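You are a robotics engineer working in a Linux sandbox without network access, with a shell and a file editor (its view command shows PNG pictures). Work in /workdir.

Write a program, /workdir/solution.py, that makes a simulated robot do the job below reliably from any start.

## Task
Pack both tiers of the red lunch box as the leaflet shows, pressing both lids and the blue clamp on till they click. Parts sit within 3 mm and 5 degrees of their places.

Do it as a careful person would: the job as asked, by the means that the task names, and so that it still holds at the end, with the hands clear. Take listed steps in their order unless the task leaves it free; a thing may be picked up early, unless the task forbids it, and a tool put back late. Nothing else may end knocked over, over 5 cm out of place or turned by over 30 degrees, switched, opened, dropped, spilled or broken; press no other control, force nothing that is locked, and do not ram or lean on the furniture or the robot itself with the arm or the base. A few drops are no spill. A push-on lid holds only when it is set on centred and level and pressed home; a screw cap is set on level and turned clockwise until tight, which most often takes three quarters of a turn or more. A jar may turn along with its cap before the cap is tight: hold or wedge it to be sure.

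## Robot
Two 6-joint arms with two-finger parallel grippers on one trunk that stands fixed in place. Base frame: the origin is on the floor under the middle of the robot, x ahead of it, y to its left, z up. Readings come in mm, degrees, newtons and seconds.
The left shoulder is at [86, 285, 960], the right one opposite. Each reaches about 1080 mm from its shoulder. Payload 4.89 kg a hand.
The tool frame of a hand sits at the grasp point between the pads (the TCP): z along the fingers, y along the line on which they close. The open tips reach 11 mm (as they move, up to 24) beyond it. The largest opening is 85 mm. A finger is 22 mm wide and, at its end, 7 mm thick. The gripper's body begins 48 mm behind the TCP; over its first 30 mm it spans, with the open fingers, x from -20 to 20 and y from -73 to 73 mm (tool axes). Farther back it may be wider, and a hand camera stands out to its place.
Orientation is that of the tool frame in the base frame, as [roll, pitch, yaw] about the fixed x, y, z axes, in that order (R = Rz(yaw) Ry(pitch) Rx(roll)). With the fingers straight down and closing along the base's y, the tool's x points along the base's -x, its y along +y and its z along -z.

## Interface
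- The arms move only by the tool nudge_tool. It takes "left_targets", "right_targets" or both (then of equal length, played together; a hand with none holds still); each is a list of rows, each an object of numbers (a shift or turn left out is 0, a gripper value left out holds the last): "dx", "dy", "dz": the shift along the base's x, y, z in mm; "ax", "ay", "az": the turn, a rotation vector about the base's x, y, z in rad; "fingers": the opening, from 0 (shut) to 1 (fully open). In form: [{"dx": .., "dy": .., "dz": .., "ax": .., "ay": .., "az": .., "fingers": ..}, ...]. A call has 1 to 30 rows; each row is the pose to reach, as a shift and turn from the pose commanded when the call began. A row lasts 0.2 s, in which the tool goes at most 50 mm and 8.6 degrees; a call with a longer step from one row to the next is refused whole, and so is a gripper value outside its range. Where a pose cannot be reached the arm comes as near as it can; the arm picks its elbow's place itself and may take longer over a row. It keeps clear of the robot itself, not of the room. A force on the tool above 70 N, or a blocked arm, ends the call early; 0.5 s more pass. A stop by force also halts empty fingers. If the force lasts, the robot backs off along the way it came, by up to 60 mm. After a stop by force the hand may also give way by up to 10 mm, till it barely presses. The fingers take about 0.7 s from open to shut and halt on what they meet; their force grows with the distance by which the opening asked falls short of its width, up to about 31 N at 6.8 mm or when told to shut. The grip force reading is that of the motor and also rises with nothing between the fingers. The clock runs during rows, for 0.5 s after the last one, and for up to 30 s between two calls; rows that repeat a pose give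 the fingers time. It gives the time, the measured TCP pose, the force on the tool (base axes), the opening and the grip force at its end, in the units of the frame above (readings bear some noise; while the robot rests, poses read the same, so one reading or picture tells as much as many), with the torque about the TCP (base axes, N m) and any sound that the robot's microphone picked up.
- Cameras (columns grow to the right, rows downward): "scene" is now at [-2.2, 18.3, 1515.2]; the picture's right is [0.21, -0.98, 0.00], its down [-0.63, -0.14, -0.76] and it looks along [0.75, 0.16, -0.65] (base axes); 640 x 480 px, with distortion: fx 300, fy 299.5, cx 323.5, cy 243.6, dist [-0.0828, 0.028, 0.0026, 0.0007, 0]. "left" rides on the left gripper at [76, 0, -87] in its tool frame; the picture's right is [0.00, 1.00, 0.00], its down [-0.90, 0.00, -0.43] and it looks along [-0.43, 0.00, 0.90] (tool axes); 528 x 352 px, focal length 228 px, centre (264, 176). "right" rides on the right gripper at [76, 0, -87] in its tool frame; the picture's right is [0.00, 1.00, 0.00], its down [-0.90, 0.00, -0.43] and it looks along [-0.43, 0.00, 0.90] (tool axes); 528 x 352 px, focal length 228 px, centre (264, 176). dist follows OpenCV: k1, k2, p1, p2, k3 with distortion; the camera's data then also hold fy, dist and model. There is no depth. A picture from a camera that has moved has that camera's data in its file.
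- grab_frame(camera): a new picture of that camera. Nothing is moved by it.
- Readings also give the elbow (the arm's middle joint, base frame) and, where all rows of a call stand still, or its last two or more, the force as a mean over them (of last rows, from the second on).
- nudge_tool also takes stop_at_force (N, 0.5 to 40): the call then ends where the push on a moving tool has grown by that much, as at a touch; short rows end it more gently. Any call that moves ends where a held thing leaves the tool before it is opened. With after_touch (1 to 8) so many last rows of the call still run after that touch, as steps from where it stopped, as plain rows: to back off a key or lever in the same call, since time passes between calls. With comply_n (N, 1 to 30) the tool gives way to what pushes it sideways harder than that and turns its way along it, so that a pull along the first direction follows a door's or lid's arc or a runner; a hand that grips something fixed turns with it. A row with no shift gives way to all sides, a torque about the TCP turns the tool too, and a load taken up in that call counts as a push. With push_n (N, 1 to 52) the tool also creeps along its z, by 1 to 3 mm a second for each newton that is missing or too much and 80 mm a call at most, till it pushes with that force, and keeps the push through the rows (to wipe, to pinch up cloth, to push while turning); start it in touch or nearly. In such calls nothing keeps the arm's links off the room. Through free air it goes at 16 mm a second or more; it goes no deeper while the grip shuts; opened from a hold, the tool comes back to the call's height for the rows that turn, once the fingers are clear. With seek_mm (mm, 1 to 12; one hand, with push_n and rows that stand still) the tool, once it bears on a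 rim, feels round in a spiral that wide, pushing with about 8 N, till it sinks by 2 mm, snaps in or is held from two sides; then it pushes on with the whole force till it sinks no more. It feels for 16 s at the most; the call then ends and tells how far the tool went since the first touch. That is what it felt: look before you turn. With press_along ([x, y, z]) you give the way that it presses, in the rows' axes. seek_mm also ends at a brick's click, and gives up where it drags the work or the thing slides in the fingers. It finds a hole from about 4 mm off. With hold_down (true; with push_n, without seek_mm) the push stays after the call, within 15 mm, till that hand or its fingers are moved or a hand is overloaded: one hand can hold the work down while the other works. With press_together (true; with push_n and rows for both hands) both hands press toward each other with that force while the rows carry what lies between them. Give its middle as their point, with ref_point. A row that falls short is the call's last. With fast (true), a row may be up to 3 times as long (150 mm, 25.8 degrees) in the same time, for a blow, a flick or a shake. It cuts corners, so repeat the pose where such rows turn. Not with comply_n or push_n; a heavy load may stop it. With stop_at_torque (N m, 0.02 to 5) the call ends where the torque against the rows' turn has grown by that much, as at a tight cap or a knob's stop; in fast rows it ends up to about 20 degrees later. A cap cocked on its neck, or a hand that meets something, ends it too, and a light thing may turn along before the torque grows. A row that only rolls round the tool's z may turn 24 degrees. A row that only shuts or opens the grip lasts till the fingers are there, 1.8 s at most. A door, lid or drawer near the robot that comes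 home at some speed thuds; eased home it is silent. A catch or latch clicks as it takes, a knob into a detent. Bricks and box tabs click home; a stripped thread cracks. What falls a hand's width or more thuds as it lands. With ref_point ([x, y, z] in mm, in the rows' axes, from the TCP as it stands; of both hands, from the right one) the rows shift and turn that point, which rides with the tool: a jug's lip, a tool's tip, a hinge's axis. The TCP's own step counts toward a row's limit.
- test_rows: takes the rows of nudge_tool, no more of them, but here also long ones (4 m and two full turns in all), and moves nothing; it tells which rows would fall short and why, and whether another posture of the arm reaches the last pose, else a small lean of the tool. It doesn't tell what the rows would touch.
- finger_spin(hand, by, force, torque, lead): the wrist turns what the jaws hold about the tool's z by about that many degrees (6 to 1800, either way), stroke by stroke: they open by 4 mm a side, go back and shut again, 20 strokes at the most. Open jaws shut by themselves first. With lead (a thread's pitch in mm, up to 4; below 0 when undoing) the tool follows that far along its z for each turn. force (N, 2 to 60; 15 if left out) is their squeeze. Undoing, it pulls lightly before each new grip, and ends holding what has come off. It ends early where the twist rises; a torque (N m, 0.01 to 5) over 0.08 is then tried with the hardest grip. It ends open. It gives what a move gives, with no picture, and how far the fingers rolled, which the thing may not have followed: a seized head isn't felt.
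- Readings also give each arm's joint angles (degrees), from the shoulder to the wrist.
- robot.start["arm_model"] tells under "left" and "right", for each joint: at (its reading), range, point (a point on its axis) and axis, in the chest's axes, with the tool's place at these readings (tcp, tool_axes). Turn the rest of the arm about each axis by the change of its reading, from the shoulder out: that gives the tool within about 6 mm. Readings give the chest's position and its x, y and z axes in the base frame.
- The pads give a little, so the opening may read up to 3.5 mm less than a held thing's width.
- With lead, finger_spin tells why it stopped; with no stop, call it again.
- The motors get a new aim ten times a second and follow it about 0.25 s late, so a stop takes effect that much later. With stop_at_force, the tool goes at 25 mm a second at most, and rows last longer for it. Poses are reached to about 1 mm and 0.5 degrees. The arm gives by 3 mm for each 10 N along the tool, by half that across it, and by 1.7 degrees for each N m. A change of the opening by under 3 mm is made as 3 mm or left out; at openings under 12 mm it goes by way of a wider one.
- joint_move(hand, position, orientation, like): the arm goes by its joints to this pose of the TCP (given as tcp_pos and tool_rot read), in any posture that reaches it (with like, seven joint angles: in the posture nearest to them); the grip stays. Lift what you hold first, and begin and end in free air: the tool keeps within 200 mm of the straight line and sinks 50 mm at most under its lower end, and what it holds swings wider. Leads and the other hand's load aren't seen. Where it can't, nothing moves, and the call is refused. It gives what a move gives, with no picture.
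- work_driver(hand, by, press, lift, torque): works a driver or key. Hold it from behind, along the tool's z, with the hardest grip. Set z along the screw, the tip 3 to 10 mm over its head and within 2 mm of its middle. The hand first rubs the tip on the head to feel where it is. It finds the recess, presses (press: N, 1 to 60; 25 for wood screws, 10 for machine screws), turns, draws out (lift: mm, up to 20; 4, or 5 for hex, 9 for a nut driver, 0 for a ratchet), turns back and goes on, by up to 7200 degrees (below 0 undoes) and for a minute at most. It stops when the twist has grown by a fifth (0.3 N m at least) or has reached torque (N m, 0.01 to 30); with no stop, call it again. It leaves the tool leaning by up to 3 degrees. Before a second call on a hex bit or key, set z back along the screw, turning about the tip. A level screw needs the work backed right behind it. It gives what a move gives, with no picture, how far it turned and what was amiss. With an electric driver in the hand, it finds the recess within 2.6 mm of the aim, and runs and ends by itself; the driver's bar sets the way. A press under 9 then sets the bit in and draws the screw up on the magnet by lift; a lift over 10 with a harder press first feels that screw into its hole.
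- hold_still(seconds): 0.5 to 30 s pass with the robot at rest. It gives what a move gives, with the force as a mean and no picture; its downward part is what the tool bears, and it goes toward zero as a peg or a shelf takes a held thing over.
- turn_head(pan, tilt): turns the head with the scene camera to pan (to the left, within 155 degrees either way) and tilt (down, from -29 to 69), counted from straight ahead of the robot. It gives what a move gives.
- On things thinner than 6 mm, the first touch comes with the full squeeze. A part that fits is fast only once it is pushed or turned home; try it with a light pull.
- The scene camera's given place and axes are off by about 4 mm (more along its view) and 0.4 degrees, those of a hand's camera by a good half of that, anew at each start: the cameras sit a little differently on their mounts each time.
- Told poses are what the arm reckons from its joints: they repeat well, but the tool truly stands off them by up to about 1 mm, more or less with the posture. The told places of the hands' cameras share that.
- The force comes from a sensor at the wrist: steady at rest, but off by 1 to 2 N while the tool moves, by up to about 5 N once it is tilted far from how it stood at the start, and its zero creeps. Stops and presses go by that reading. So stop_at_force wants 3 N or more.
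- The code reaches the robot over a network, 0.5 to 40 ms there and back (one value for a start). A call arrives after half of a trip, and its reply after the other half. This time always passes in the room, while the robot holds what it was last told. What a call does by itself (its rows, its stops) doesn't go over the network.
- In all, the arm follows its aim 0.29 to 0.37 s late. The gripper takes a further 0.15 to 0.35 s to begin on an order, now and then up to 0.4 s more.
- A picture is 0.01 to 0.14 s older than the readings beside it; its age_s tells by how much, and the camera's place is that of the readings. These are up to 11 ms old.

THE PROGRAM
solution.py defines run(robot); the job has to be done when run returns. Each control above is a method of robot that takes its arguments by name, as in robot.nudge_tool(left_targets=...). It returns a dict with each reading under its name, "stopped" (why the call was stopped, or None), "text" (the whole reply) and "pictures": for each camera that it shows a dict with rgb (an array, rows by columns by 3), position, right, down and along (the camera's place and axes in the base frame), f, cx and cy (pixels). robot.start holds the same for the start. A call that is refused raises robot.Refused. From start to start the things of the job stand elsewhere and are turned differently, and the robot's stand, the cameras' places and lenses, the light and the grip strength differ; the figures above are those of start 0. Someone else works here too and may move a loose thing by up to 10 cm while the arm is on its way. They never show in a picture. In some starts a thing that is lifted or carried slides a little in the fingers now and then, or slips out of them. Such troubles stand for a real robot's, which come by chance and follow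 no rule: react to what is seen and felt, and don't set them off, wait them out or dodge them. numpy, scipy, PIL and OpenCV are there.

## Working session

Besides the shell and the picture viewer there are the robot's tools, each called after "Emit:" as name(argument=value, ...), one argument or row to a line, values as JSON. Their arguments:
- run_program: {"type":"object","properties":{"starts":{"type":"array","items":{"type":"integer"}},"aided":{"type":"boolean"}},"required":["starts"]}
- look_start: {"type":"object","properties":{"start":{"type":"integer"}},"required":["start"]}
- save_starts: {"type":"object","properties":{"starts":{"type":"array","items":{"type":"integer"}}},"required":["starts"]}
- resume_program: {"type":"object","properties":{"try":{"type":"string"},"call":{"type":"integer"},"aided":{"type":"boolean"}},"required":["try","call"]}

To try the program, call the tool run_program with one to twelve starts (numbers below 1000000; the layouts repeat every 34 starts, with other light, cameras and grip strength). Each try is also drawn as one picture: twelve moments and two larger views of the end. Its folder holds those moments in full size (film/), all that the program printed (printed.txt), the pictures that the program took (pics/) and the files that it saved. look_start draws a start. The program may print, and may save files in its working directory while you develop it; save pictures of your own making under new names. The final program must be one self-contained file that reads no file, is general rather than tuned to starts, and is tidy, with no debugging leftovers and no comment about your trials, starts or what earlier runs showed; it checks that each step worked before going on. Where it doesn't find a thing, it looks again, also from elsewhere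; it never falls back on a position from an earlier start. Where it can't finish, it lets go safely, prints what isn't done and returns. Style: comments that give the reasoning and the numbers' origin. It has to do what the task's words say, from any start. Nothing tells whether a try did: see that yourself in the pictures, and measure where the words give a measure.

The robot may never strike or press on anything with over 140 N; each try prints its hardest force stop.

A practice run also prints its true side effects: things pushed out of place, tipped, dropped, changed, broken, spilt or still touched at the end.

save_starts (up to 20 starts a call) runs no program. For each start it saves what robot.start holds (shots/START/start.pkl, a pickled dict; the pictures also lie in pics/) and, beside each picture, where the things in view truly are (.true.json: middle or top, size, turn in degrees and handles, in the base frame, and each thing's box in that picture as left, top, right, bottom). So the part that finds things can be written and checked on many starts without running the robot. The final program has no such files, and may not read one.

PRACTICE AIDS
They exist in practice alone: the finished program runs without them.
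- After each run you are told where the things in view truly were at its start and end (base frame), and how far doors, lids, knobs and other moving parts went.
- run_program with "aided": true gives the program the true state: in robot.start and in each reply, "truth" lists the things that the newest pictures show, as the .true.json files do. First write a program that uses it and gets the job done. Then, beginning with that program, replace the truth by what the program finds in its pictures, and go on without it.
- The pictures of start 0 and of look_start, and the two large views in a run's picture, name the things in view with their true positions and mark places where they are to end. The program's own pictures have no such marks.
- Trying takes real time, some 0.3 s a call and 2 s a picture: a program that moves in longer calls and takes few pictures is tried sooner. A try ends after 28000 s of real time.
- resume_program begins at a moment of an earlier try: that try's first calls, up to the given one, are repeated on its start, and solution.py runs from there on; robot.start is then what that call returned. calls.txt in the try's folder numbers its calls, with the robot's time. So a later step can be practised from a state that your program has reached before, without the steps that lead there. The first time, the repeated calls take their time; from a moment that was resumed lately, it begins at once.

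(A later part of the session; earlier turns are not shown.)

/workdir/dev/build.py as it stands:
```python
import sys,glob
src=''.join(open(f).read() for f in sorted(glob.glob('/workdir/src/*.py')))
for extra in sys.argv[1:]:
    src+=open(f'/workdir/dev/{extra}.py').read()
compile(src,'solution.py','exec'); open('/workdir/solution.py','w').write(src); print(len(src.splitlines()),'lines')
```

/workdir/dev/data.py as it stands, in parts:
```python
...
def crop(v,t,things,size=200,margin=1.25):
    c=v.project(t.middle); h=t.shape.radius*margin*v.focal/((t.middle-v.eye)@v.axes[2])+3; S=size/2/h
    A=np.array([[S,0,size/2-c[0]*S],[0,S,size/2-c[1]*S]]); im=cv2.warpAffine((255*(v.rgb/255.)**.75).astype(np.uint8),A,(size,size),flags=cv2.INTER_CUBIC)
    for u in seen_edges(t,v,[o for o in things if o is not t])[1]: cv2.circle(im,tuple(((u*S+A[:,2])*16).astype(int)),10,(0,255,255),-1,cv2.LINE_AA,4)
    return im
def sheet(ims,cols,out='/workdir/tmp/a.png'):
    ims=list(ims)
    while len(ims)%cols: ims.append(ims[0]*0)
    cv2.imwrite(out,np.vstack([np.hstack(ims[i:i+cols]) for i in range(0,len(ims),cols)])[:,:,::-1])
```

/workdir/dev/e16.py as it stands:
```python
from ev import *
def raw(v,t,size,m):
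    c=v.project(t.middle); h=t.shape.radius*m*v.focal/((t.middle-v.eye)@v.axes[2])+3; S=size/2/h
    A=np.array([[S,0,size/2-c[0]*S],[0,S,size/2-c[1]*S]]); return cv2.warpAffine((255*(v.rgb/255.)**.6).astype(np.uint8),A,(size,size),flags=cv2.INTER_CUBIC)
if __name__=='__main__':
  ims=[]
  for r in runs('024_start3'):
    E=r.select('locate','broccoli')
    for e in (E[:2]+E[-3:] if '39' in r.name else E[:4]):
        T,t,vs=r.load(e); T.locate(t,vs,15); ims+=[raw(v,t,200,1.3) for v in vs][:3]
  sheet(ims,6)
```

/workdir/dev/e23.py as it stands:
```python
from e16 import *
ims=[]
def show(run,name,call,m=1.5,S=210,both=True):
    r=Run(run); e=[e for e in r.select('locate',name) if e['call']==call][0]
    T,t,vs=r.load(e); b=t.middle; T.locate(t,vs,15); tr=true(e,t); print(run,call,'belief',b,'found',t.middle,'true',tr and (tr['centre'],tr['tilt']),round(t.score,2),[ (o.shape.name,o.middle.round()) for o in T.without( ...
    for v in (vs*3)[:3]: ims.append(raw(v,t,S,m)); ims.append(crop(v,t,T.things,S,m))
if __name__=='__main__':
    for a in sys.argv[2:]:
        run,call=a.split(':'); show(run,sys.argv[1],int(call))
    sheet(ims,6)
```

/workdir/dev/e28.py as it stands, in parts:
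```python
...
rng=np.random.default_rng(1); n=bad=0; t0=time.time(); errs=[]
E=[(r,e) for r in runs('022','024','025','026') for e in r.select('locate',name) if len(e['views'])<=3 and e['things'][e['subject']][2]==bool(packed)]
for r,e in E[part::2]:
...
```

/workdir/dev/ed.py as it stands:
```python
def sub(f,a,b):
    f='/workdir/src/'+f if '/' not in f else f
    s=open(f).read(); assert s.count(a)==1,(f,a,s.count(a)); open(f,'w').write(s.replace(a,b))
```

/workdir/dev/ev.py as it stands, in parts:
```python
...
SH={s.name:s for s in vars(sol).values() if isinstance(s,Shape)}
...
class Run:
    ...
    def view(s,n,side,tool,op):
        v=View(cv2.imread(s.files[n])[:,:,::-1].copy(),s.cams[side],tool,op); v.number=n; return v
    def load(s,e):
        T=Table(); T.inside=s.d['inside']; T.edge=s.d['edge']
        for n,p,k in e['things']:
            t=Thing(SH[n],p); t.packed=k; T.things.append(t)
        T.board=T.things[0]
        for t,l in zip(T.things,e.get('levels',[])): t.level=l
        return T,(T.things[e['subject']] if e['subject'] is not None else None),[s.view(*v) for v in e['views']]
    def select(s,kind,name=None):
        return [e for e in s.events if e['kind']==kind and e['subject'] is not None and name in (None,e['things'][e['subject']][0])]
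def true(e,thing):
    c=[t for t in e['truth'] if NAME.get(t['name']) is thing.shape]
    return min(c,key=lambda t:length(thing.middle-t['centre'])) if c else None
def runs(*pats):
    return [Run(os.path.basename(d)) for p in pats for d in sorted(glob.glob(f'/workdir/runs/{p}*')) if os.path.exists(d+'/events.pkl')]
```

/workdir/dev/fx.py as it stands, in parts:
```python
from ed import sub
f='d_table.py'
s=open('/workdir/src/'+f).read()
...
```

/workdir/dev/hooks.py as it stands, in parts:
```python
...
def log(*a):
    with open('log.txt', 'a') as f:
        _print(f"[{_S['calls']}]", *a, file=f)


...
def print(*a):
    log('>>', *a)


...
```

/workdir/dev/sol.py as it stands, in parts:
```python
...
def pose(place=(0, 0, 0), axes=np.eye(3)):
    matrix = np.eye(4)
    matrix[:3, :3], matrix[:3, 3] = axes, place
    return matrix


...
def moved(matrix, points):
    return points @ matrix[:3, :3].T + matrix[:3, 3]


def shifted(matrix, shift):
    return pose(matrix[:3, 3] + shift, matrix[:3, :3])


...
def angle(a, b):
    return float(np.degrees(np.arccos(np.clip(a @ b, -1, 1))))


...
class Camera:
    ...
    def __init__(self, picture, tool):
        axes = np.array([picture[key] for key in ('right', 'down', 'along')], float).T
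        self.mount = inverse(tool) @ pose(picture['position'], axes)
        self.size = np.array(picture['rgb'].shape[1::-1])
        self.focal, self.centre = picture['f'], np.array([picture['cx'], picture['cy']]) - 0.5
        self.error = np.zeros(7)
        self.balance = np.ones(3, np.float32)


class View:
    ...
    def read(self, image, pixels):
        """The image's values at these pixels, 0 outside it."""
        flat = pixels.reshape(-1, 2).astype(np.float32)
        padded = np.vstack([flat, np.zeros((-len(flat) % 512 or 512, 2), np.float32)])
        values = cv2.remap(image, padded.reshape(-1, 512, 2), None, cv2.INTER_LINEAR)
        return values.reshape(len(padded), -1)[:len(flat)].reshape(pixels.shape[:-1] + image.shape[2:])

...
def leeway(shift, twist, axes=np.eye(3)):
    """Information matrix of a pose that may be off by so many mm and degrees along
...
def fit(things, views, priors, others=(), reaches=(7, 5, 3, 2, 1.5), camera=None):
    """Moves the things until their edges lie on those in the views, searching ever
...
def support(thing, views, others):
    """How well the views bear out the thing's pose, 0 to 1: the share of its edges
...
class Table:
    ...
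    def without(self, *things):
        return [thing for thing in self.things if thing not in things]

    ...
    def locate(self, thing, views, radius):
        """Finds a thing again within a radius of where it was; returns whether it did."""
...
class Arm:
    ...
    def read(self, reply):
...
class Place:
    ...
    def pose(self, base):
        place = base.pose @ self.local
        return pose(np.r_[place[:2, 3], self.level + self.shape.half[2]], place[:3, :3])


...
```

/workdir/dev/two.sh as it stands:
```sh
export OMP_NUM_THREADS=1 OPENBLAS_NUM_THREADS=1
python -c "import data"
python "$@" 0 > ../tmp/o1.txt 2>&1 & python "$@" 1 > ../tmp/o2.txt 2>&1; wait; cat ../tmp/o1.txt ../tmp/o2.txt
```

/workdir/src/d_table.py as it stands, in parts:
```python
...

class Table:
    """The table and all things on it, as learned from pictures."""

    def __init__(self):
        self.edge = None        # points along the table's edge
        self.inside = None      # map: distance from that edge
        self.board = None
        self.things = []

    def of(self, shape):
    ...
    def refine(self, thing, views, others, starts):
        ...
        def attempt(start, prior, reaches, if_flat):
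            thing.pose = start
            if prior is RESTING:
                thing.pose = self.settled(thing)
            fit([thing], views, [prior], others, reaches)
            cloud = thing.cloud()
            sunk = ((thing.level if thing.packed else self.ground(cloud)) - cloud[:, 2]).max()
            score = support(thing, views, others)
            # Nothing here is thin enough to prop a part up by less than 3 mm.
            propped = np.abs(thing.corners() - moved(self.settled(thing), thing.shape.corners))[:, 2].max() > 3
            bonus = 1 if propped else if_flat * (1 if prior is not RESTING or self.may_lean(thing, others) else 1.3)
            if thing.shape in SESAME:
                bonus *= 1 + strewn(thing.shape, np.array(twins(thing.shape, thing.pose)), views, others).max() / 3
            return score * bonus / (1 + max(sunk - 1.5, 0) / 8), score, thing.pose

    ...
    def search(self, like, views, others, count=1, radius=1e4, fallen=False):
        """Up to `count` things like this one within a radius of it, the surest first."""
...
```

```bash
cd /workdir/dev; python lg.py 031_start104 246 390 | grep -E 'follow|let go' | cut -c1-150; python lg.py 031_start104 600 702 | grep -v follow| cut -c1-150; python e23.py sausage 031_start104:701 031_start104:717
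```

```text
[255] follow lunch box s0.75 moved [-0.4 -0.1 -0. ] -0.06 err [-0.9 -0.1 -0. ] yaw 0.0 tilt 0/0
[257] let go at bottom 3.3 F [0. 0.3 2. ] opening 52.0>62.7
[269] follow lunch box s0.73 moved [-0.1 0.3 0. ] 0.11 err [-1. 0.2 -0. ] yaw 0.1 tilt 0/0
[299] follow lunch box s0.70 moved [ 1.7 -2.1 0. ] -0.17 err [ 0.8 -1.9 -0. ] yaw -0.0 tilt 0/0
[301] let go at bottom 3.7 F [-0.1 -0.2 -0.9] opening 51.5>60.7
[313] follow lunch box s0.73 moved [-1.1 1.9 -0. ] 0.33 err [-0.3 0. -0. ] yaw 0.3 tilt 0/0
[334] follow lunch box s0.50 moved [ 0.2 -0.5 -0. ] -0.24 err [-0.2 -0.5 -0. ] yaw 0.1 tilt 0/0
[345] let go at bottom 11.5 F [1.2 0.4 1. ] opening 51.5>68.7
[376] follow lunch box s0.65 moved [-0.4 0.8 -0. ] 0.03 err [-0.5 0.3 -0. ] yaw 0.1 tilt 0/0
[378] let go at bottom 3.3 F [ 0.6 -0.2 1.1] opening 52.0>60.7
[388] follow lunch box s0.59 moved [ 0.1 -0.3 -0. ] 0.19 err [-0.5 0. -0.1] yaw 0.3 tilt 0/0
== 031_start104
[601] locate omelette slice r15 True at [784.6 191.9 805.8] s0.87 moved 0.9 err [-0.4 0.9 0.8] yaw 0.3 tilt 0/0 
[601] check omelette slice ok [ 0.1 -1.3 0. ] turn 0.0 TRUE [ 0. -1.4 -0. ] tilt 0
[607] locate sausage r15 True at [905.4 25.7 750.8] s0.76 moved 2.1 err [ 0.4 0.7 -0.2] yaw -0.1 tilt 0/0 
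[607] MOVE sausage left -> place c5.4 g1.3 w44 lean 10>10 tilt 0>0
[617] close w44.0 True 42.9/6.3 42.9/6.3
[627] let go at bottom 63.2 F [0.8 0.3 1.4] opening 42.9>48.0
[635] locate sausage r15 True at [760.6 194.5 802.5] s0.68 moved 1.3 err [-0.4 0.5 0.5] yaw 0.1 tilt 0/0 
[635] check sausage ok [-1.1 -1.2 0. ] turn 0.3 TRUE [-0.9 -1.3 -0. ] tilt 0
[642] locate sausage r15 True at [ 596.7 -251.8 738.8] s0.80 moved 2.0 err [ 0.7 1.2 -0.2] yaw -0.3 tilt 0/0 
[642] MOVE sausage left -> [ 676. -124. 750.8] c4.0 g0.8 w44 lean 0>0 tilt 0>0
[653] close w44.0 True 42.9/6.7 42.9/6.3
[663] let go at bottom 12.1 F [0.5 0.4 1.7] opening 42.9>60.0
[672] locate sausage r15 True at [ 676. -124.3 750.8] s0.72 moved 0.3 err [ 0. 0.7 -0.2] yaw 0.7 tilt 0/0 
[672] MOVE sausage left -> place c3.0 g0.0 w44 lean 0>0 tilt 0>0
[684] close w44.0 True 42.4/7.0 42.4/6.9
[694] let go at bottom 63.8 F [0.7 0.2 0.7] opening 42.4>60.0
[701] locate sausage r15 True at [749.2 188.3 802.5] s0.55 moved 12.4 err [10.2 -6.7 0.5] yaw -54.7 tilt 0/0 
[701] check sausage OFF [ 6.3 11. 0. ] turn 55.1 TRUE [ 0.1 0.1 -0. ] tilt 0
[701] >> Trying again: the sausage cannot be gripped.
031_start104 701 belief [739.05 195.46 802.56] found [749.2  188.35 802.5 ] true ([739.0, 195.0, 802.0], 0) 0.55 [('upper tier', array([774., 193., 808.])), ('white lid', array([774., 193., 782.])), ('omelette slice', array([785., 192., 806.])), ('sausage', array([761., 195., 803.]))]
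031_start104 717 belief [749.34 188.04 802.51] found [761.16 194.79 802.5 ] true ([761.0, 194.0, 802.0], 0) 0.62 [('upper tier', array([773., 193., 808.])), ('white lid', array([774., 193., 782.])), ('omelette slice', array([785., 192., 806.])), ('sausage', array([761., 195., 802.]))]
```

View /workdir/tmp/a.png

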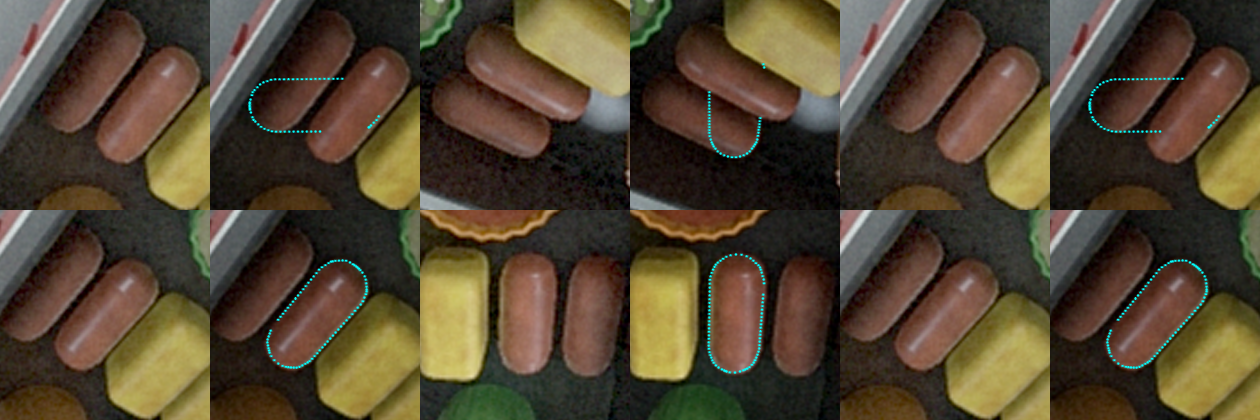

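```bash
cd /workdir/dev; cat > /tmp/p.py <<'EOF'
from ed import sub
sub('d_table.py', "            score = support(thing, views, others)\n            # Nothing here",
"            score = support(thing, views, others) / (1 + max(intrusion(thing, others) - 2.5, 0) / 2)\n            # Nothing here")
sub('d_table.py', "class Table:\n", '''def intrusion(thing, others):
    """How deep food in this pose would cut into what is packed."""
    points, depths = moved(thing.pose, np.vstack([thing.shape.sparse[:, :3] * share for share in (1, 0.5)])), [0]
    for other in others:
        if other.packed and 'flat' not in (thing.shape.form, other.shape.form):
            planes = other.shape.planes[0]
            depths.append(-(moved(inverse(other.pose), points) @ planes[:, :3].T + planes[:, 3]).max(1).min())
    return max(depths)


class Table:
''')
EOF
PYTHONPATH=. python /tmp/p.py; sed -i "s/runs('022','024','025','026')/runs('022','024','025','026','031')/" e28.py; bash two.sh e28.py sausage 1 2 4
cat > st_place.py <<'EOF'
import glob,re,collections,sys,numpy as np
np.set_printoptions(suppress=True,precision=1,linewidth=200)
D=collections.defaultdict(list)
num=r'\[\s*(\S+)\s+(\S+)\s+\S+\s*\]'
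for pat in sys.argv[1:]:
  for f in sorted(glob.glob(f'/workdir/runs/{pat}*/log.txt')):
    name=None
    for l in open(f):
        m=re.search(r'MOVE (.*) (left|right) -> place .* g(\S+)',l)
        if m: name=m[1]; g=float(m[3]); arm=m[2]
        m=re.search(r'\[(\d+)\]\s+check (.*) (ok|OFF) '+num+r' turn (\S+) TRUE '+num,l)
        if m and m[2]==name:
            v=[float(m[k]) for k in (4,5,7,8,6)]; name=None
            if max(abs(v[2]),abs(v[3]))<8: D[m[2]].append((v+[g,arm=='left'],f.split('/')[-2][:3]+' '+f.split('/')[-2][9:]+':'+m[1]))
for k,v in D.items():
    a=np.array([x[0] for x in v]); e=a[:,:2]-a[:,2:4]
    print(f'{k[:10]:10} n{len(v)} true mean',a[:,2:4].mean(0),'sd',a[:,2:4].std(0),'>2:',int((np.hypot(a[:,2],a[:,3])>2).sum()),'| meas-true mean',np.median(e,0),'sd',np.percentile(abs(e),68,axis=0),'max',abs(e).max(0))
    if k=='toast finger': print(' '.join(f'{x[1]}({x[0][2]},g{x[0][5]})' for x in v if abs(x[0][2])>1.5))
EOF
python st_place.py 026 031
```

```text
031 104 707  s0.45 [ 5.  -3.1  0.5] y2 t0/0
031 104 717  s0.00 [ 9.9 -7.2  0.5] y-56 t0/0
031 104 726  s0.64 [-21.8   1.6   0.5] y-0 t0/0
031 104 734  s0.00 [0.9 2.1 0.5] y2 t0/0
031 104 742  s0.67 [-21.8   1.7   0.5] y-0 t0/0
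031 104 750  s0.63 [-21.6   1.7   0.5] y0 t0/0
031 109 785  s0.71 [-3.6  0.7  5.1] y0 t18/108
sausage 7 of 24 0.6s scores [0.4  0.6  0.72]
031 104 712  s0.00 [11.6 -6.6  0.5] y-56 t0/0
031 104 722  s0.60 [-22.1   0.8   0.5] y-1 t0/0
031 104 730  s0.64 [-21.7   2.    0.5] y0 t0/0
031 104 738  s0.00 [1.1 2.1 0.5] y2 t0/0
031 104 746  s0.61 [-21.7   1.8   0.5] y-0 t0/0
sausage 5 of 23 0.7s scores [0.42 0.46 0.64]
divider    n15 true mean [-0.1  0.1] sd [0.5 0.4] >2: 0 | meas-true mean [0.1 0.2] sd [0.7 0.4] max [0.9 0.8]
rice roll  n48 true mean [-0.2 -0.1] sd [1.  0.7] >2: 3 | meas-true mean [0.  0.2] sd [0.4 0.6] max [1.3 1.2]
toast fing n42 true mean [0.1 0.1] sd [1.5 0.5] >2: 8 | meas-true mean [ 0.  -0.1] sd [0.6 0.5] max [4.9 1.9]
026 69:435(1.6,g1.1) 026 69:500(-2.4,g1.1) 026 69:529(1.6,g1.1) 026 69:596(-2.4,g0.6) 026 69:626(1.6,g1.0) 026 73:338(2.3,g2.5) 026 74:336(1.7,g1.1) 026 74:365(-3.2,g1.1) 026 84:309(-1.6,g0.6) 031 104:269(2.5,g1.4) 031 104:313(1.7,g1.1) 031 104:388(2.7,g1.1) 031 106:536(-3.6,g1.1) 031 109:338(-2.1,g1.0)
salad cup  n15 true mean [-0.5 -0. ] sd [0.7 0.6] >2: 0 | meas-true mean [ 0.1 -0.3] sd [0.6 0.6] max [1.1 1.3]
stew cup   n17 true mean [-0.6  0.1] sd [0.9 0.5] >2: 2 | meas-true mean [0.3 0.2] sd [0.5 0.8] max [1.5 1.6]
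omelette s n30 true mean [-0.1 -0.3] sd [0.6 0.7] >2: 0 | meas-true mean [ 0.1 -0.1] sd [0.6 0.4] max [1.3 1. ]
sausage    n30 true mean [-0.1 -0. ] sd [0.6 0.7] >2: 0 | meas-true mean [0. 0.] sd [0.7 0.6] max [ 6.2 10.9]
tomato     n33 true mean [0.1 0.5] sd [0.6 1.4] >2: 8 | meas-true mean [-0.1  0.3] sd [0.4 0.7] max [1.2 2.4]
broccoli   n1 true mean [-0.2  0. ] sd [0. 0.] >2: 0 | meas-true mean [-0.3  0. ] sd [0.3 0. ] max [0.3 0. ]
```

```bash
cd /workdir/dev; cat ev.py; sed -n 1,200p data.py | grep -A14 -E 'def (crop|sheet|draw)'; grep -A6 'def raw' e16.py
```

```text
from data import *
np.set_printoptions(suppress=True, precision=2, linewidth=200)
SH={s.name:s for s in vars(sol).values() if isinstance(s,Shape)}
NAME = {'lunch box': BOX, 'box divider': DIVIDER, 'side dish tier': TIER, 'rice roll': ROLL, 'sesame toast finger': TOAST, 'salad cup': SALAD, 'stew cup': STEW, 'omelette slice': OMELETTE, 'small sausage': SAUSAGE, 'cherry tomato': TOMATO, 'broccoli floret': BROCCOLI}
class Run:
    def __init__(s,name):
        s.dir=f'/workdir/runs/{name}'; s.name=name; s.d=pickle.load(open(s.dir+'/events.pkl','rb')); s.cams={}
        for k,v in s.d['cameras'].items():
            c=Camera.__new__(Camera); c.__dict__.update(v); s.cams[k]=c
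        s.events=s.d['events']
        files=sorted((f for f in glob.glob(s.dir+'/pics/*.png') if not os.path.basename(f).startswith('000')),key=lambda f:int(os.path.basename(f).split('_')[0]))
        grabs=[int(l.split()[0]) for l in open(s.dir+'/calls.txt') if 'grab_frame' in l]
        s.files=dict(zip(grabs[::-1],files[::-1]))
    def view(s,n,side,tool,op):
        v=View(cv2.imread(s.files[n])[:,:,::-1].copy(),s.cams[side],tool,op); v.number=n; return v
    def load(s,e):
        T=Table(); T.inside=s.d['inside']; T.edge=s.d['edge']
        for n,p,k in e['things']:
            t=Thing(SH[n],p); t.packed=k; T.things.append(t)
        T.board=T.things[0]
        for t,l in zip(T.things,e.get('levels',[])): t.level=l
        return T,(T.things[e['subject']] if e['subject'] is not None else None),[s.view(*v) for v in e['views']]
    def select(s,kind,name=None):
        return [e for e in s.events if e['kind']==kind and e['subject'] is not None and name in (None,e['things'][e['subject']][0])]
def true(e,thing):
    c=[t for t in e['truth'] if NAME.get(t['name']) is thing.shape]
    return min(c,key=lambda t:length(thing.middle-t['centre'])) if c else None
def runs(*pats):
    return [Run(os.path.basename(d)) for p in pats for d in sorted(glob.glob(f'/workdir/runs/{p}*')) if os.path.exists(d+'/events.pkl')]
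def draw(v,things,S=2,others=None):
    im=cv2.resize((255*(v.rgb/255.)**.75).astype(np.uint8),None,fx=S,fy=S,interpolation=cv2.INTER_CUBIC)
    for t in things:
        for u in seen_edges(t,v,[o for o in (things if others is None else others) if o is not t])[1]:
            cv2.circle(im,tuple((((u+.5)*S-.5)*16).astype(int)),10,(0,255,255),-1,cv2.LINE_AA,4)
    return im
def crop(v,t,things,size=200,margin=1.25):
    c=v.project(t.middle); h=t.shape.radius*margin*v.focal/((t.middle-v.eye)@v.axes[2])+3; S=size/2/h
    A=np.array([[S,0,size/2-c[0]*S],[0,S,size/2-c[1]*S]]); im=cv2.warpAffine((255*(v.rgb/255.)**.75).astype(np.uint8),A,(size,size),flags=cv2.INTER_CUBIC)
    for u in seen_edges(t,v,[o for o in things if o is not t])[1]: cv2.circle(im,tuple(((u*S+A[:,2])*16).astype(int)),10,(0,255,255),-1,cv2.LINE_AA,4)
    return im
def sheet(ims,cols,out='/workdir/tmp/a.png'):
    ims=list(ims)
    while len(ims)%cols: ims.append(ims[0]*0)
    cv2.imwrite(out,np.vstack([np.hstack(ims[i:i+cols]) for i in range(0,len(ims),cols)])[:,:,::-1])
def raw(v,t,size,m):
    c=v.project(t.middle); h=t.shape.radius*m*v.focal/((t.middle-v.eye)@v.axes[2])+3; S=size/2/h
    A=np.array([[S,0,size/2-c[0]*S],[0,S,size/2-c[1]*S]]); return cv2.warpAffine((255*(v.rgb/255.)**.6).astype(np.uint8),A,(size,size),flags=cv2.INTER_CUBIC)
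if __name__=='__main__':
  ims=[]
  for r in runs('024_start3'):
    E=r.select('locate','broccoli')
```

```bash
cd /workdir/dev; cat > e36.py <<'EOF'
from e16 import *
ims=[]
for r in runs('031_start104','031_start106','031_start109','031_start118'):
    for e in r.select('load','toast finger'):
        T,t,vs=r.load(e); tr=true(e,t); v=vs[0]
        loc=inverse(v.tool)@t.pose
        print(r.name[9:],e['call'],'hold',loc[:3,3].round(1),'true in tool',tr and (moved(inverse(v.tool),np.array(tr['centre'],float)).round(1),tr['tilt']), 'lean',round(angle(v.tool[:3,2],-Z)))
        ims.append(crop(v,t,T.things,200,1.3))
sheet(ims[:12],6)
EOF
python e36.py
```

```text
104 255 hold [-5.   0.  17.4] true in tool (array([-3.1, -0.4, 16.5]), 0) lean 0
104 299 hold [ 0.   0.  19.9] true in tool (array([-0.2,  0.7, 19.2]), 0) lean 0
104 334 hold [ 2.5  0.  17.4] true in tool (array([ 1.6,  0. , 16.5]), 0) lean 0
104 376 hold [ 0.  -0.  19.9] true in tool (array([ 2.6,  0. , 18.5]), 1) lean 0
106 447 hold [-5.   0.  17.4] true in tool (array([-3.5,  0.4, 17. ]), 2) lean 0
106 490 hold [ 0.  -0.  19.9] true in tool (array([ 1.6, -0.3, 16.9]), 1) lean 40
106 523 hold [ 0.  -0.  19.9] true in tool (array([ 0.5,  0.1, 19.7]), 1) lean 0
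106 561 hold [-0.   0.  19.9] true in tool (array([ 0.4, -0.1, 20. ]), 1) lean 0
109 324 hold [ 2.5  0.  17.4] true in tool (array([ 3.7, -0.4, 16.9]), 0) lean 0
109 364 hold [ 5.   0.  17.4] true in tool (array([ 5.6,  0. , 16.3]), 1) lean 0
109 411 hold [ 2.5  0.  22.9] true in tool (array([ 3.2,  0.5, 21.4]), 1) lean 0
118 297 hold [ 2.5  0.  17.4] true in tool (array([ 2.3,  0.5, 16.4]), 0) lean 0
118 356 hold [ 0.   0.  17.4] true in tool (array([ 0.8, -0.4, 16.6]), 0) lean 10
```

View /workdir/tmp/a.png

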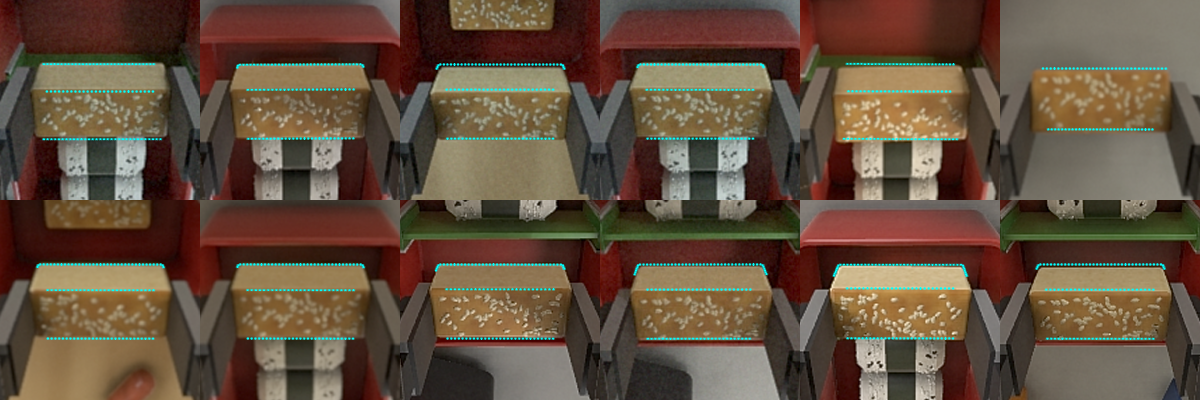

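```bash
cd /workdir/dev; cat > e37.py <<'EOF'
"""does the last look help?"""
from ev import *
import json,re,collections
D=collections.defaultdict(list)
for r in runs('026','031')[int(sys.argv[1])::2]:
    ev=r.events; L=open(r.dir+'/log.txt').read()
    bias=dict(zip(('left','right'),eval(re.search(r'bias (\[.*?\])',L)[1].replace('np.float64',''))))
    for i,e in enumerate(ev):
        if e['kind']!='load' or e['subject'] is None: continue
        name=e['things'][e['subject']][0]
        if SH[name].form!='long': continue
        prev=[p for p in ev[:i] if p['kind']=='locate' and p['subject']==e['subject']][-1]
        nxt=[p for p in ev[i:] if p['kind']=='locate' and p['subject']==e['subject']]
        if not nxt: continue
        m=re.search(r'\[%d\]\s+check .* TRUE \[\s*(\S+)\s+(\S+)'%nxt[0]['call'],L)
        if not m or abs(float(m[1]))+abs(float(m[2]))>7: continue
        T,t,vs=r.load(prev); T.locate(t,vs,15)
        if t.tilt>3: continue
        n=min(k for k in r.files if k>prev['call']); j=json.load(open(r.files[n][:-4]+'.json')); side=e['views'][0][1]
        cam=pose(j['position'],np.array([j[k] for k in('right','down','along')]).T)
        tool=shifted(cam@inverse(r.cams[side].mount),Z*bias[side]); v=r.view(n,side,tool,2*t.shape.half[0]+14)
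        b=t.pose; fit([t],[v],[leeway((2,2,.5),(.5,.5,2))],T.without(t),(5,3,2,1.5))
        own=b[:3,:3].T@(t.middle-b[:3,3]); held=e['things'][e['subject']][1]; box=[p for n_,p,k in e['things'] if n_==('lunch box' if name in('rice roll','toast finger') else 'upper tier')][0]
        if abs(held[2,2])<.99: continue
        tr=held[:3,:3].T@box[:3,:3]@np.array([float(m[1]),float(m[2]),0])
        sg=np.sign(held[:3,1]@e['views'][0][2][:3,0])
        D[name].append((own[1]*sg,tr[1]*sg,prev['views'][0][1]==side))
pickle.dump(D,open(f'/tmp/d{sys.argv[1]}.pkl','wb'))
EOF
bash two.sh e37.py; python - <<'EOF'
import pickle,numpy as np
np.set_printoptions(suppress=True,precision=2)
A,B=[pickle.load(open(f'/tmp/d{k}.pkl','rb')) for k in (0,1)]
for k in A:
    a=np.array(A[k]+B[k],float)
    for same in (1,0):
        s=a[a[:,2]==same]
        if len(s): print(k,'same' if same else 'other',len(s),'shift mean/sd',s[:,0].mean().round(2),s[:,0].std().round(2),'err with',s[:,1].mean().round(2),np.sqrt((s[:,1]**2).mean()).round(2),'without',(s[:,1]+s[:,0]).mean().round(2),np.sqrt(((s[:,1]+s[:,0])**2).mean()).round(2))
EOF
```

```text
Traceback (most recent call last):
  File "/workdir/dev/e37.py", line 7, in <module>
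    bias=dict(zip(('left','right'),eval(re.search(r'bias (\[.*?\])',L)[1].replace('np.float64',''))))
                                        ~~~~~~~~~~~~~~~~~~~~~~~~~~~~~~^^^
TypeError: 'NoneType' object is not subscriptableTraceback (most recent call last):
  File "<stdin>", line 3, in <module>
FileNotFoundError: [Errno 2] No such file or directory: '/tmp/d1.pkl'
```

```bash
cd /workdir/dev; sed -i "s/^    bias=dict/    if 'bias' not in L: continue\n    bias=dict/" e37.py; bash two.sh e37.py; cat > /tmp/s.py <<'EOF'
import pickle,numpy as np
np.set_printoptions(suppress=True,precision=2)
A,B=[pickle.load(open(f'/tmp/d{k}.pkl','rb')) for k in (0,1)]
for k in A:
    a=np.array(A[k]+B[k],float)
    for same in (1,0):
        s=a[a[:,2]==same]
        if len(s): print(k,'same' if same else 'other',len(s),'shift mean/sd',s[:,0].mean().round(2),s[:,0].std().round(2),'err with',s[:,1].mean().round(2),np.sqrt((s[:,1]**2).mean()).round(2),'without',(s[:,1]+s[:,0]).mean().round(2),np.sqrt(((s[:,1]+s[:,0])**2).mean()).round(2))
EOF
python /tmp/s.py
```

```text
rice roll same 39 shift mean/sd 0.33 0.59 err with -0.46 1.16 without -0.13 1.13
rice roll other 5 shift mean/sd 0.65 0.44 err with -0.22 0.62 without 0.42 0.55
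toast finger same 30 shift mean/sd -0.82 0.88 err with 0.88 1.63 without 0.06 1.44
toast finger other 7 shift mean/sd -0.67 0.68 err with 0.73 1.2 without 0.06 1.06
omelette slice same 14 shift mean/sd -0.18 0.48 err with -0.02 0.74 without -0.19 0.67
omelette slice other 11 shift mean/sd -0.42 0.63 err with 0.38 0.76 without -0.04 0.99
sausage same 20 shift mean/sd -0.33 0.99 err with 0.24 0.75 without -0.09 1.02
sausage other 10 shift mean/sd -0.46 0.58 err with 0.06 0.52 without -0.4 0.96
```

```bash
cd /workdir/runs; grep -B3 -A1 -E 'close w(40.3|52.0) True \S+ (35|36|47)\.' 026*/log.txt 031*/log.txt | cut -c1-170; ls -d 027* 028* 029* 030*; cat ../dev/exp9.py ../dev/exp11.py | head -60; cat 029*/out.txt | head -20
```

```text
026_start69/log.txt-[175]   check rice roll ok [-0.   0.3  0. ] turn 0.1 TRUE [-0.3 -0.1 -0. ] tilt 0
026_start69/log.txt-[181]   locate rice roll r15 True at [680.  -23.3 757.4] s0.71 moved 0.8 err [-0.  -0.3  0.4] yaw 0.1 tilt 0/0 [1.9 0.6 1.3 0.5]
026_start69/log.txt-[181] MOVE rice roll left -> place c0.9 g0.0 w52 lean 0>0 tilt 0>0
026_start69/log.txt:[191]   close w52.0 True 47.7/1.8 47.7/1.7
026_start69/log.txt-[198]   in hand s0.44 shift [-0.   0.   0.2] turn [-0.2  0.   3.4] opening 47.7 err [-0.6 -0.7  1.2] yaw -3.4 tilt 0/0
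--
026_start69/log.txt-[815]   let go at bottom 12.2 F [-1.  -0.6  2. ] opening 38.1>56.3
026_start69/log.txt-[822]   locate omelette slice r15 True at [796.2 -48.2 754.1] s0.61 moved 0.6 err [ 0.2 -0.2  0.1] yaw 1.8 tilt 0/0 
026_start69/log.txt-[822] MOVE omelette slice left -> place c1.7 g0.4 w40 lean 0>0 tilt 0>0
026_start69/log.txt:[832]   close w40.3 True 36.5/2.3 36.5/2.2
026_start69/log.txt-[839]   in hand s0.88 shift [-0.  -0.   0.3] turn [ 0.   0.9 -0. ] opening 36.5 err [ 0.1  0.4 -0. ] yaw -0.3 tilt 1/0
--
026_start72/log.txt-[116]   let go at bottom 0.5 F [ 0.5 -1.7  1.2] opening 30.4>48.4
026_start72/log.txt-[126]   locate rice roll r15 True at [640.5 195.9 745.4] s0.79 moved 0.9 err [ 0.5 -0.1  0.4] yaw -0.6 tilt 0/0 [2.9 1.1 1.3 1.4]
026_start72/log.txt-[126] MOVE rice roll left -> place c1.8 g0.8 w52 lean 0>0 tilt 0>0
026_start72/log.txt:[138]   close w52.0 True 47.3/1.8 47.3/1.6
026_start72/log.txt-[140]    ! None stopped in row 1 (left hand): the held thing left the tool; the commanded pose is now the measured one
--
026_start84/log.txt-[533]   check omelette slice ok [1.2 0.5 0. ] turn 0.0 TRUE [ 1.   0.6 -0. ] tilt 0
026_start84/log.txt-[538]   locate omelette slice r15 True at [ 616.8 -177.7  748.8] s0.82 moved 1.2 err [-0.2 -0.7  0.8] yaw -0.9 tilt 21/20 
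026_start84/log.txt-[538] MOVE omelette slice left -> place c7.5 g0.6 w40 lean 14>10 tilt 21>0
026_start84/log.txt:[548]   close w40.3 True 36.8/1.7 36.8/1.7
026_start84/log.txt-[555]   in hand s0.82 shift [-0.1 -0.   0.8] turn [ 0.5  4.5 -0.4] opening 36.8 err [ 0.4 -0.2 -0.5] yaw 0.7 tilt 5/2
--
031_start102/log.txt-[112]   check divider ok [-0.2  0.3 -0. ] turn 0.2 TRUE [-0.9 -0.2 -0. ] tilt 0
031_start102/log.txt-[123]   locate rice roll r15 True at [ 730.3 -286.2  745.4] s0.83 moved 0.3 err [ 0.3 -0.2  0.4] yaw -0.1 tilt 0/0 ses 1.71
031_start102/log.txt-[123] MOVE rice roll left -> place c6.1 g1.4 w52 lean 20>20 tilt 0>0
031_start102/log.txt:[137]   close w52.0 True 47.6/1.8 47.6/1.9
031_start102/log.txt-[145]   follow lunch box s0.55 moved [-38.7  -3.3  -0. ] -0.04 err [-38.6  -2.7  -0. ] yaw -0.2 tilt 0/0
--
031_start102/log.txt-[158]   locate rice roll r15 True at [782.5 229.3 749.4] s0.56 moved 36.9 err [-0.5  0.3  0.4] yaw 0.2 tilt 0/0 ses 1.50
031_start102/log.txt-[158]   check rice roll OFF [37.2  0.3 -0. ] turn 0.6 TRUE [36.9  0.4 -0. ] tilt 0
031_start102/log.txt-[158] MOVE rice roll left -> place c2.2 g1.4 w52 lean 0>0 tilt 0>0
031_start102/log.txt:[169]   close w52.0 True 47.6/2.0 47.6/1.9
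031_start102/log.txt-[177]   follow lunch box s0.50 moved [-0.2 -0.  -0. ] -0.06 err [-0.4  0.3 -0. ] yaw -0.2 tilt 0/0
--
031_start102/log.txt-[311]   locate tomato r120 True at [ 707.8 -169.6  752.8] s0.67 moved 2.3 err [-2.2 -0.6 -0.2] yaw 0.0 tilt 0/0 
031_start102/log.txt-[311]   locate rice roll r15 True at [816.  -24.4 758.2] s0.75 moved 4.4 err [0.  0.6 0.2] yaw -58.5 tilt 90/90 ses 0.73
031_start102/log.txt-[311] MOVE rice roll right -> [816.  -20.  757.4] c11.1 g0.8 w52 lean 40>50 tilt 90>0
031_start102/log.txt:[324]   close w52.0 True 47.3/1.5 47.3/1.6
031_start102/log.txt-[334]   let go at bottom 12.2 F [-0.5 -0.9  4.6] opening 47.3>68.0
031_start102/log.txt-[343]   locate rice roll r15 True at [816.7 -21.2 757.4] s0.74 moved 0.8 err [ 0.7 -0.2  0.4] yaw 0.2 tilt 0/0 ses 1.47
031_start102/log.txt-[343] MOVE rice roll left -> place c0.9 g0.0 w52 lean 0>0 tilt 0>0
031_start102/log.txt:[356]   close w52.0 True 47.3/2.2 47.3/1.8
031_start102/log.txt-[364]   follow lunch box s0.77 moved [-0.2 -0.  -0. ] 0.06 err [-0.3  0.4 -0. ] yaw -0.1 tilt 0/0
--
031_start102/log.txt-[634]   check omelette slice ok [ 0.6 -1.3 -0. ] turn 0.2 TRUE [-0.  -1.3 -0. ] tilt 0
031_start102/log.txt-[641]   locate omelette slice r15 True at [879.1 139.  740.2] s0.76 moved 1.7 err [-0.9 -0.   0.2] yaw 0.1 tilt 90/90 
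031_start102/log.txt-[641] MOVE omelette slice left -> [908.  284.  740.1] c15.5 g0.0 w40 lean 0>0 tilt 90>90
031_start102/log.txt:[653]   close w40.3 True 35.4/3.0 35.4/3.1
031_start102/log.txt-[664]   let go at bottom -0.5 F [0.  0.3 0.4] opening 35.4>56.3
031_start102/log.txt-[673]   locate omelette slice r15 True at [908.4 285.1 740.1] s0.83 moved 1.1 err [-0.6  0.1  0.1] yaw 0.8 tilt 90/90 
031_start102/log.txt-[673] MOVE omelette slice left -> [908.  344.  740.1] c15.0 g0.0 w40 lean 0>0 tilt 90>90
031_start102/log.txt:[685]   close w40.3 True 35.4/2.2 35.4/2.8
031_start102/log.txt-[696]   let go at bottom 0.2 F [ 0.3 -0.1  1.6] opening 35.4>56.3
031_start102/log.txt-[706]   locate omelette slice r15 True at [908.1 343.7 740.1] s0.76 moved 0.6 err [0.1 0.7 0.1] yaw -0.4 tilt 90/90 
031_start102/log.txt-[706] MOVE omelette slice left -> [908.  344.  742.1] c11.9 g1.6 w40 lean 50>40 tilt 90>0
031_start102/log.txt:[718]   close w40.3 True 36.4/1.7 36.4/1.8
031_start102/log.txt-[729]   let go at bottom 0.5 F [0.5 0.3 2.5] opening 36.4>56.3
--
031_start103/log.txt-[529]   check stew cup ok [0.3 0.5 0. ] turn 0.0 TRUE [-0.1 -1.  -0. ] tilt 0
031_start103/log.txt-[535]   locate omelette slice r15 True at [968.1 199.8 742.1] s0.75 moved 0.4 err [ 0.1 -0.2  0.1] yaw -0.0 tilt 0/0 
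031_start103/log.txt-[535] MOVE omelette slice left -> [796.  -48.  754.1] c4.0 g0.6 w40 lean 20>20 tilt 0>0
031_start103/log.txt:[546]   close w40.3 True 36.7/1.8 36.7/1.6
031_start103/log.txt-[556]   let go at bottom 11.9 F [-0.2  0.4 -0.2] opening 36.7>56.3
--
031_start103/log.txt-[592]   check omelette slice ok [ 0.6  0.1 -0. ] turn 0.2 TRUE [ 0.2 -0.3 -0. ] tilt 0
031_start103/log.txt-[599]   locate omelette slice r15 True at [ 689.1 -238.2  754.1] s0.65 moved 0.4 err [ 0.1 -0.2  0.1] yaw -2.1 tilt 0/0 
031_start103/log.txt-[599] MOVE omelette slice left -> place c5.0 g0.0 w40 lean 0>0 tilt 0>0
031_start103/log.txt:[612]   close w40.3 True 36.7/1.6 36.7/1.6
031_start103/log.txt-[620]   follow upper tier s0.73 moved [0. 0. 0.] -0.02 err [-0.3  0.3  0.1] yaw -0.2 tilt 0/0
--
031_start106/log.txt-[753]   check omelette slice ok [-0.7 -0.8  0. ] turn 1.3 TRUE [ 0.6 -0.4 -0. ] tilt 0
031_start106/log.txt-[760]   locate omelette slice r15 True at [ 667.2 -267.2  754.1] s0.68 moved 1.0 err [1.2 0.8 0.1] yaw -1.8 tilt 0/0 
031_start106/log.txt-[760] MOVE omelette slice right -> place c4.4 g0.4 w40 lean 0>0 tilt 0>0
031_start106/log.txt:[771]   close w40.3 True 36.8/1.8 36.8/1.7
031_start106/log.txt-[778]   follow upper tier s0.49 moved [-0.5  1.   0. ] -0.92 err [-1.1  0.4  0.1] yaw -1.4 tilt 0/0
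--
031_start107/log.txt-[218]   let go at bottom 12.1 F [1.4 0.4 1.5] opening 49.2>68.0
031_start107/log.txt-[227]   locate rice roll r15 True at [ 735.8 -131.1  758.2] s0.80 moved 0.8 err [-0.2  0.9  0.2] yaw -76.3 tilt 90/90 ses 0.75
031_start107/log.txt-[227] MOVE rice roll left -> [ 736.  -132.   757.4] c11.1 g0.8 w52 lean 50>40 tilt 90>0
031_start107/log.txt:[240]   close w52.0 True 47.5/1.3 47.5/1.5
031_start107/log.txt-[250]    ! None stopped in row 10 (left hand): the held thing left the tool; the commanded pose is now the measured one
--
031_start107/log.txt-[566]   check stew cup ok [ 0.7 -0.7  0. ] turn 0.0 TRUE [ 0.8  0.  -0. ] tilt 0
031_start107/log.txt-[573]   locate omelette slice r15 True at [818.  -81.  754.1] s0.70 moved 0.2 err [-0.   1.   0.1] yaw 0.4 tilt 0/0 
031_start107/log.txt-[573] MOVE omelette slice left -> place c2.7 g1.4 w40 lean 10>10 tilt 0>0
031_start107/log.txt:[586]   close w40.3 True 36.8/1.5 36.8/1.2
031_start107/log.txt-[593]   follow upper tier s0.59 moved [-0.4  0.4  0. ] 0.08 err [0.  1.2 0.1] yaw 0.1 tilt 0/0
--
031_start109/log.txt-[176]   locate rice roll r15 True at [768.6  71.5 749.4] s0.58 moved 31.6 err [-0.4 -0.5  0.4] yaw 0.1 tilt 0/0 ses 1.67
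031_start109/log.txt-[176]   check rice roll OFF [31.6 -0.2  0. ] turn 0.1 TRUE [28.6 -0.6 -0. ] tilt 0
031_start109/log.txt-[176] MOVE rice roll left -> place c2.2 g1.4 w52 lean 0>0 tilt 0>0
031_start109/log.txt:[187]   close w52.0 True 47.2/1.8 47.2/1.8
031_start109/log.txt-[195]   follow lunch box s0.50 moved [-0.7  2.1 -0. ] 0.11 err [ 0.  -1.3  0. ] yaw 0.3 tilt 0/0
--
031_start109/log.txt-[208]   check rice roll ok [-1.1 -0.6  0. ] turn 0.2 TRUE [-1.5 -0.8 -0. ] tilt 0
031_start109/log.txt-[216]   locate rice roll r15 True at [ 678.7 -109.2  757.4] s0.58 moved 0.1 err [-0.3 -0.2  0.4] yaw 0.1 tilt 0/0 ses 1.66
031_start109/log.txt-[216] MOVE rice roll left -> place c1.0 g0.0 w52 lean 0>0 tilt 0>0
031_start109/log.txt:[227]   close w52.0 True 47.6/1.6 47.6/1.6
031_start109/log.txt-[235]   follow lunch box s0.50 moved [ 0.1 -0.2 -0. ] 0.06 err [-0.1 -0.4 -0. ] yaw 0.3 tilt 0/0
--
031_start109/log.txt-[255]   check rice roll ok [-0.  -0.3  0. ] turn 0.5 TRUE [-0.3 -0.2 -0. ] tilt 0
031_start109/log.txt-[265]   locate rice roll r15 True at [ 594.7 -309.1  745.4] s0.80 moved 0.2 err [-0.3 -0.1  0.4] yaw 0.1 tilt 0/0 ses 2.22
031_start109/log.txt-[265] MOVE rice roll right -> place c1.3 g0.0 w52 lean 0>0 tilt 0>0
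031_start109/log.txt:[276]   close w52.0 True 47.2/1.6 47.2/1.6
031_start109/log.txt-[284]   follow lunch box s0.81 moved [-0.   0.2  0. ] -0.07 err [-0.1 -0.2  0. ] yaw 0.2 tilt 0/0
--
031_start110/log.txt-[178]   check rice roll ok [0.5 0.1 0. ] turn 1.2 TRUE [-0.2  0.4 -0. ] tilt 0
031_start110/log.txt-[185]   locate rice roll r15 True at [767.5  29.3 757.4] s0.72 moved 1.7 err [0.5 1.3 0.4] yaw -0.8 tilt 0/0 ses 1.96
031_start110/log.txt-[185] MOVE rice roll left -> place c0.9 g0.0 w52 lean 0>0 tilt 0>0
031_start110/log.txt:[197]   close w52.0 True 47.6/1.8 47.6/1.6
031_start110/log.txt-[205]   follow lunch box s0.50 moved [-0.9  1.7 -0. ] -0.01 err [-1.4  3.1 -0.1] yaw -0.2 tilt 0/0
027_start69
028_start69
029_start69
030_start69


def run(robot):
    job = Job(_Robot(robot)); job.take_stock()
    for b in job.table.of(BROCCOLI):
        try:
            job.inspect(b)
            arm = job.active
            views = arm.look_at(b, 6)
            _event('locate', b, views, radius=0)
            _print('broccoli', b.middle, b.score)
        except (Mishap, Trouble) as e:
            _print(e)
    for arm in (job.active, *job.arms):
        job.attempt(arm.park)
    pickle.dump(dict(events=_S['events'], inside=job.table.inside, edge=job.table.edge,
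                     cameras={a.side: a.camera.__dict__ for a in job.arms}), open('events.pkl', 'wb'))


def run(robot):
    import time
    out = []
    def nd(rows):
        return robot.nudge_tool(right_targets=rows)
    def F(w): return (w - 0.4) / 85
    def poll(n=12):
        s = []
        for _ in range(n):
            r = robot.test_rows(right_targets=[dict(dz=1)])
            if 'right_width' not in r:
                r = robot.hold_still(seconds=0.5)
            s.append(f"{r['time_s']:.1f}:{r['right_width']}/{r['right_grasp_force']}")
            time.sleep(0.1)
        return ' '.join(s)
    def show(tag, r):
        out.append(f"{tag} {r['time_s']:.1f} {r['right_width']}/{r['right_grasp_force']} {(r['stopped'] or '')[:30]} | " + poll(6))
    nd([dict(dz=20), dict(dz=40)])
    for k in range(3):
        show('air', nd([dict(fingers=F(22))])); nd([dict(fingers=F(38.8))] * 4)
    nd([dict(dz=-20), dict(dz=-40)])
    for w in (23.4, 23.0, 22.7, 22.4, 22.2):
        for start in (27, 30, 38.8):
            nd([dict(fingers=F(start + 5))] * 4); a = nd([dict(fingers=F(start))] * 4)['right_width']
            show(f'{a}->{w}', nd([dict(fingers=F(w))]))
    open('out.txt', 'w').write('\n'.join(out))
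air 543.9 22.1/0.1  | 545.0:22.1/0.0 546.1:22.1/0.1 547.2:22.1/0.1 548.4:22.1/0.1 549.5:22.1/0.1 550.7:22.1/0.1
air 554.0 22.1/0.1  | 555.0:22.1/0.1 556.1:22.1/0.0 557.3:22.1/0.0 558.4:22.1/0.0 559.5:22.1/0.0 560.7:22.1/0.1
air 564.0 22.1/0.1  | 565.0:22.1/0.0 566.1:22.1/0.1 567.3:22.1/0.1 568.4:22.1/0.1 569.6:22.1/0.2 570.7:22.1/0.0
26.9->23.4 579.1 22.7/0.0  | 580.2:22.7/0.1 581.3:22.7/0.0 582.5:22.7/0.1 583.6:22.7/0.0 584.7:22.7/0.2 585.9:22.7/0.0
30.1->23.4 590.8 23.2/0.5  | 591.9:23.2/0.2 593.0:23.2/0.1 594.2:23.2/0.2 595.3:23.2/0.2 596.4:23.2/0.1 597.6:23.2/0.0
38.1->23.4 602.8 23.2/0.0  | 603.8:23.2/0.1 604.9:23.2/0.1 606.1:23.2/0.1 607.2:23.2/0.1 608.4:23.2/0.0 609.5:23.2/0.2
27.2->23.0 614.5 23.2/0.1  | 615.5:23.2/0.0 616.6:23.2/0.1 617.8:23.2/0.0 618.9:23.2/0.1 620.1:23.2/0.1 621.2:23.2/0.1
30.1->23.0 626.4 23.2/0.1  | 627.4:23.2/0.2 628.5:23.2/0.2 629.7:23.2/0.1 630.8:23.2/0.0 632.0:23.2/0.1 633.1:23.2/0.0
38.1->23.0 638.5 23.2/0.1  | 639.5:23.2/0.0 640.7:23.2/0.0 641.8:23.2/0.1 642.9:23.2/0.0 644.1:23.2/0.1 645.2:23.2/0.1
27.2->22.7 650.4 22.7/1.8  | 651.4:22.7/1.5 652.6:22.7/1.8 653.7:22.7/1.2 654.9:22.7/1.7 656.0:22.7/1.0 657.1:22.7/2.1
29.6->22.7 662.3 22.7/0.5  | 663.3:22.7/0.6 664.5:22.7/0.9 665.6:22.7/0.9 666.8:22.7/0.2 667.9:22.7/1.0 669.0:22.7/0.9
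38.7->22.7 674.0 22.7/0.9  | 675.0:22.7/0.0 676.2:22.7/0.7 677.3:22.7/1.6 678.5:22.7/0.8 679.6:22.7/0.8 680.8:22.7/0.5
26.9->22.4 685.9 22.7/1.7  | 687.0:22.7/1.9 688.1:22.7/1.8 689.2:22.7/1.7 690.4:22.7/2.2 691.5:22.7/1.8 692.7:22.7/2.0
29.6->22.4 697.6 22.7/1.5  | 698.7:22.7/1.0 699.8:22.7/0.9 701.0:22.7/0.6 702.1:22.7/1.3 703.2:22.7/1.0 704.4:22.7/1.0
38.7->22.4 709.3 22.4/1.6  | 710.4:22.4/2.0 711.5:22.4/2.3 712.7:22.4/1.9 713.8:22.4/1.8 714.9:22.4/2.6 716.1:22.4/1.9
26.4->22.2 720.9 22.4/3.3  | 721.9:22.4/2.6 723.0:22.4/3.8 724.2:22.4/2.9 725.3:22.4/3.1 726.5:22.4/3.4 727.6:22.4/3.5
29.1->22.2 732.6 22.7/1.5  | 733.6:22.7/1.2 734.7:22.7/1.4 735.9:22.7/1.5 737.0:22.7/1.2 738.2:22.7/1.8 739.3:22.7/1.2
38.4->22.2 744.7 22.4/2.5  | 745.7:22.4/2.4 746.9:22.4/2.8 748.0:22.4/2.9 749.1:22.4/3.1 750.3:22.4/2.5 751.4:22.4/2.2
```

```bash
cd /workdir/dev; sed -n 128,138p ../runs/031_start102/calls.txt | cut -c1-100; cat > exp12.py <<'EOF'


def run(robot):
    def order(w, n=1):
        return robot.nudge_tool(left_targets=[dict(fingers=(w - 0.4) / 85)] * n)
    out = [f"start {robot.start['left_width']}"]
    for n in (11, 1, 2):
        for pre in (56, 58, 62, 68):
            s = []
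            for k in range(9):
                a = order(pre + 4, 4); a = order(pre, 4); t0 = a['time_s']; b = order(49.2, n)
                c = robot.hold_still(seconds=2)
                s.append(f"{b['left_width']}>{c['left_width']}({b['time_s'] - t0:.1f}){'!' if b['stopped'] else ''}")
            out.append(f'n{n} {pre}: ' + ' '.join(s))
    open('out.txt', 'w').write('\n'.join(out))
EOF
python build.py hooks exp12
```

```text
128 281.2 s nudge_tool
129 285.1 s nudge_tool
130 285.2 s grab_frame
131 286.3 s nudge_tool
132 288.6 s nudge_tool
133 292.1 s nudge_tool
134 293.2 s hold_still
135 294.2 s hold_still
136 295.2 s hold_still
137 296.3 s hold_still
138 297.6 s nudge_tool
2396 lines
```

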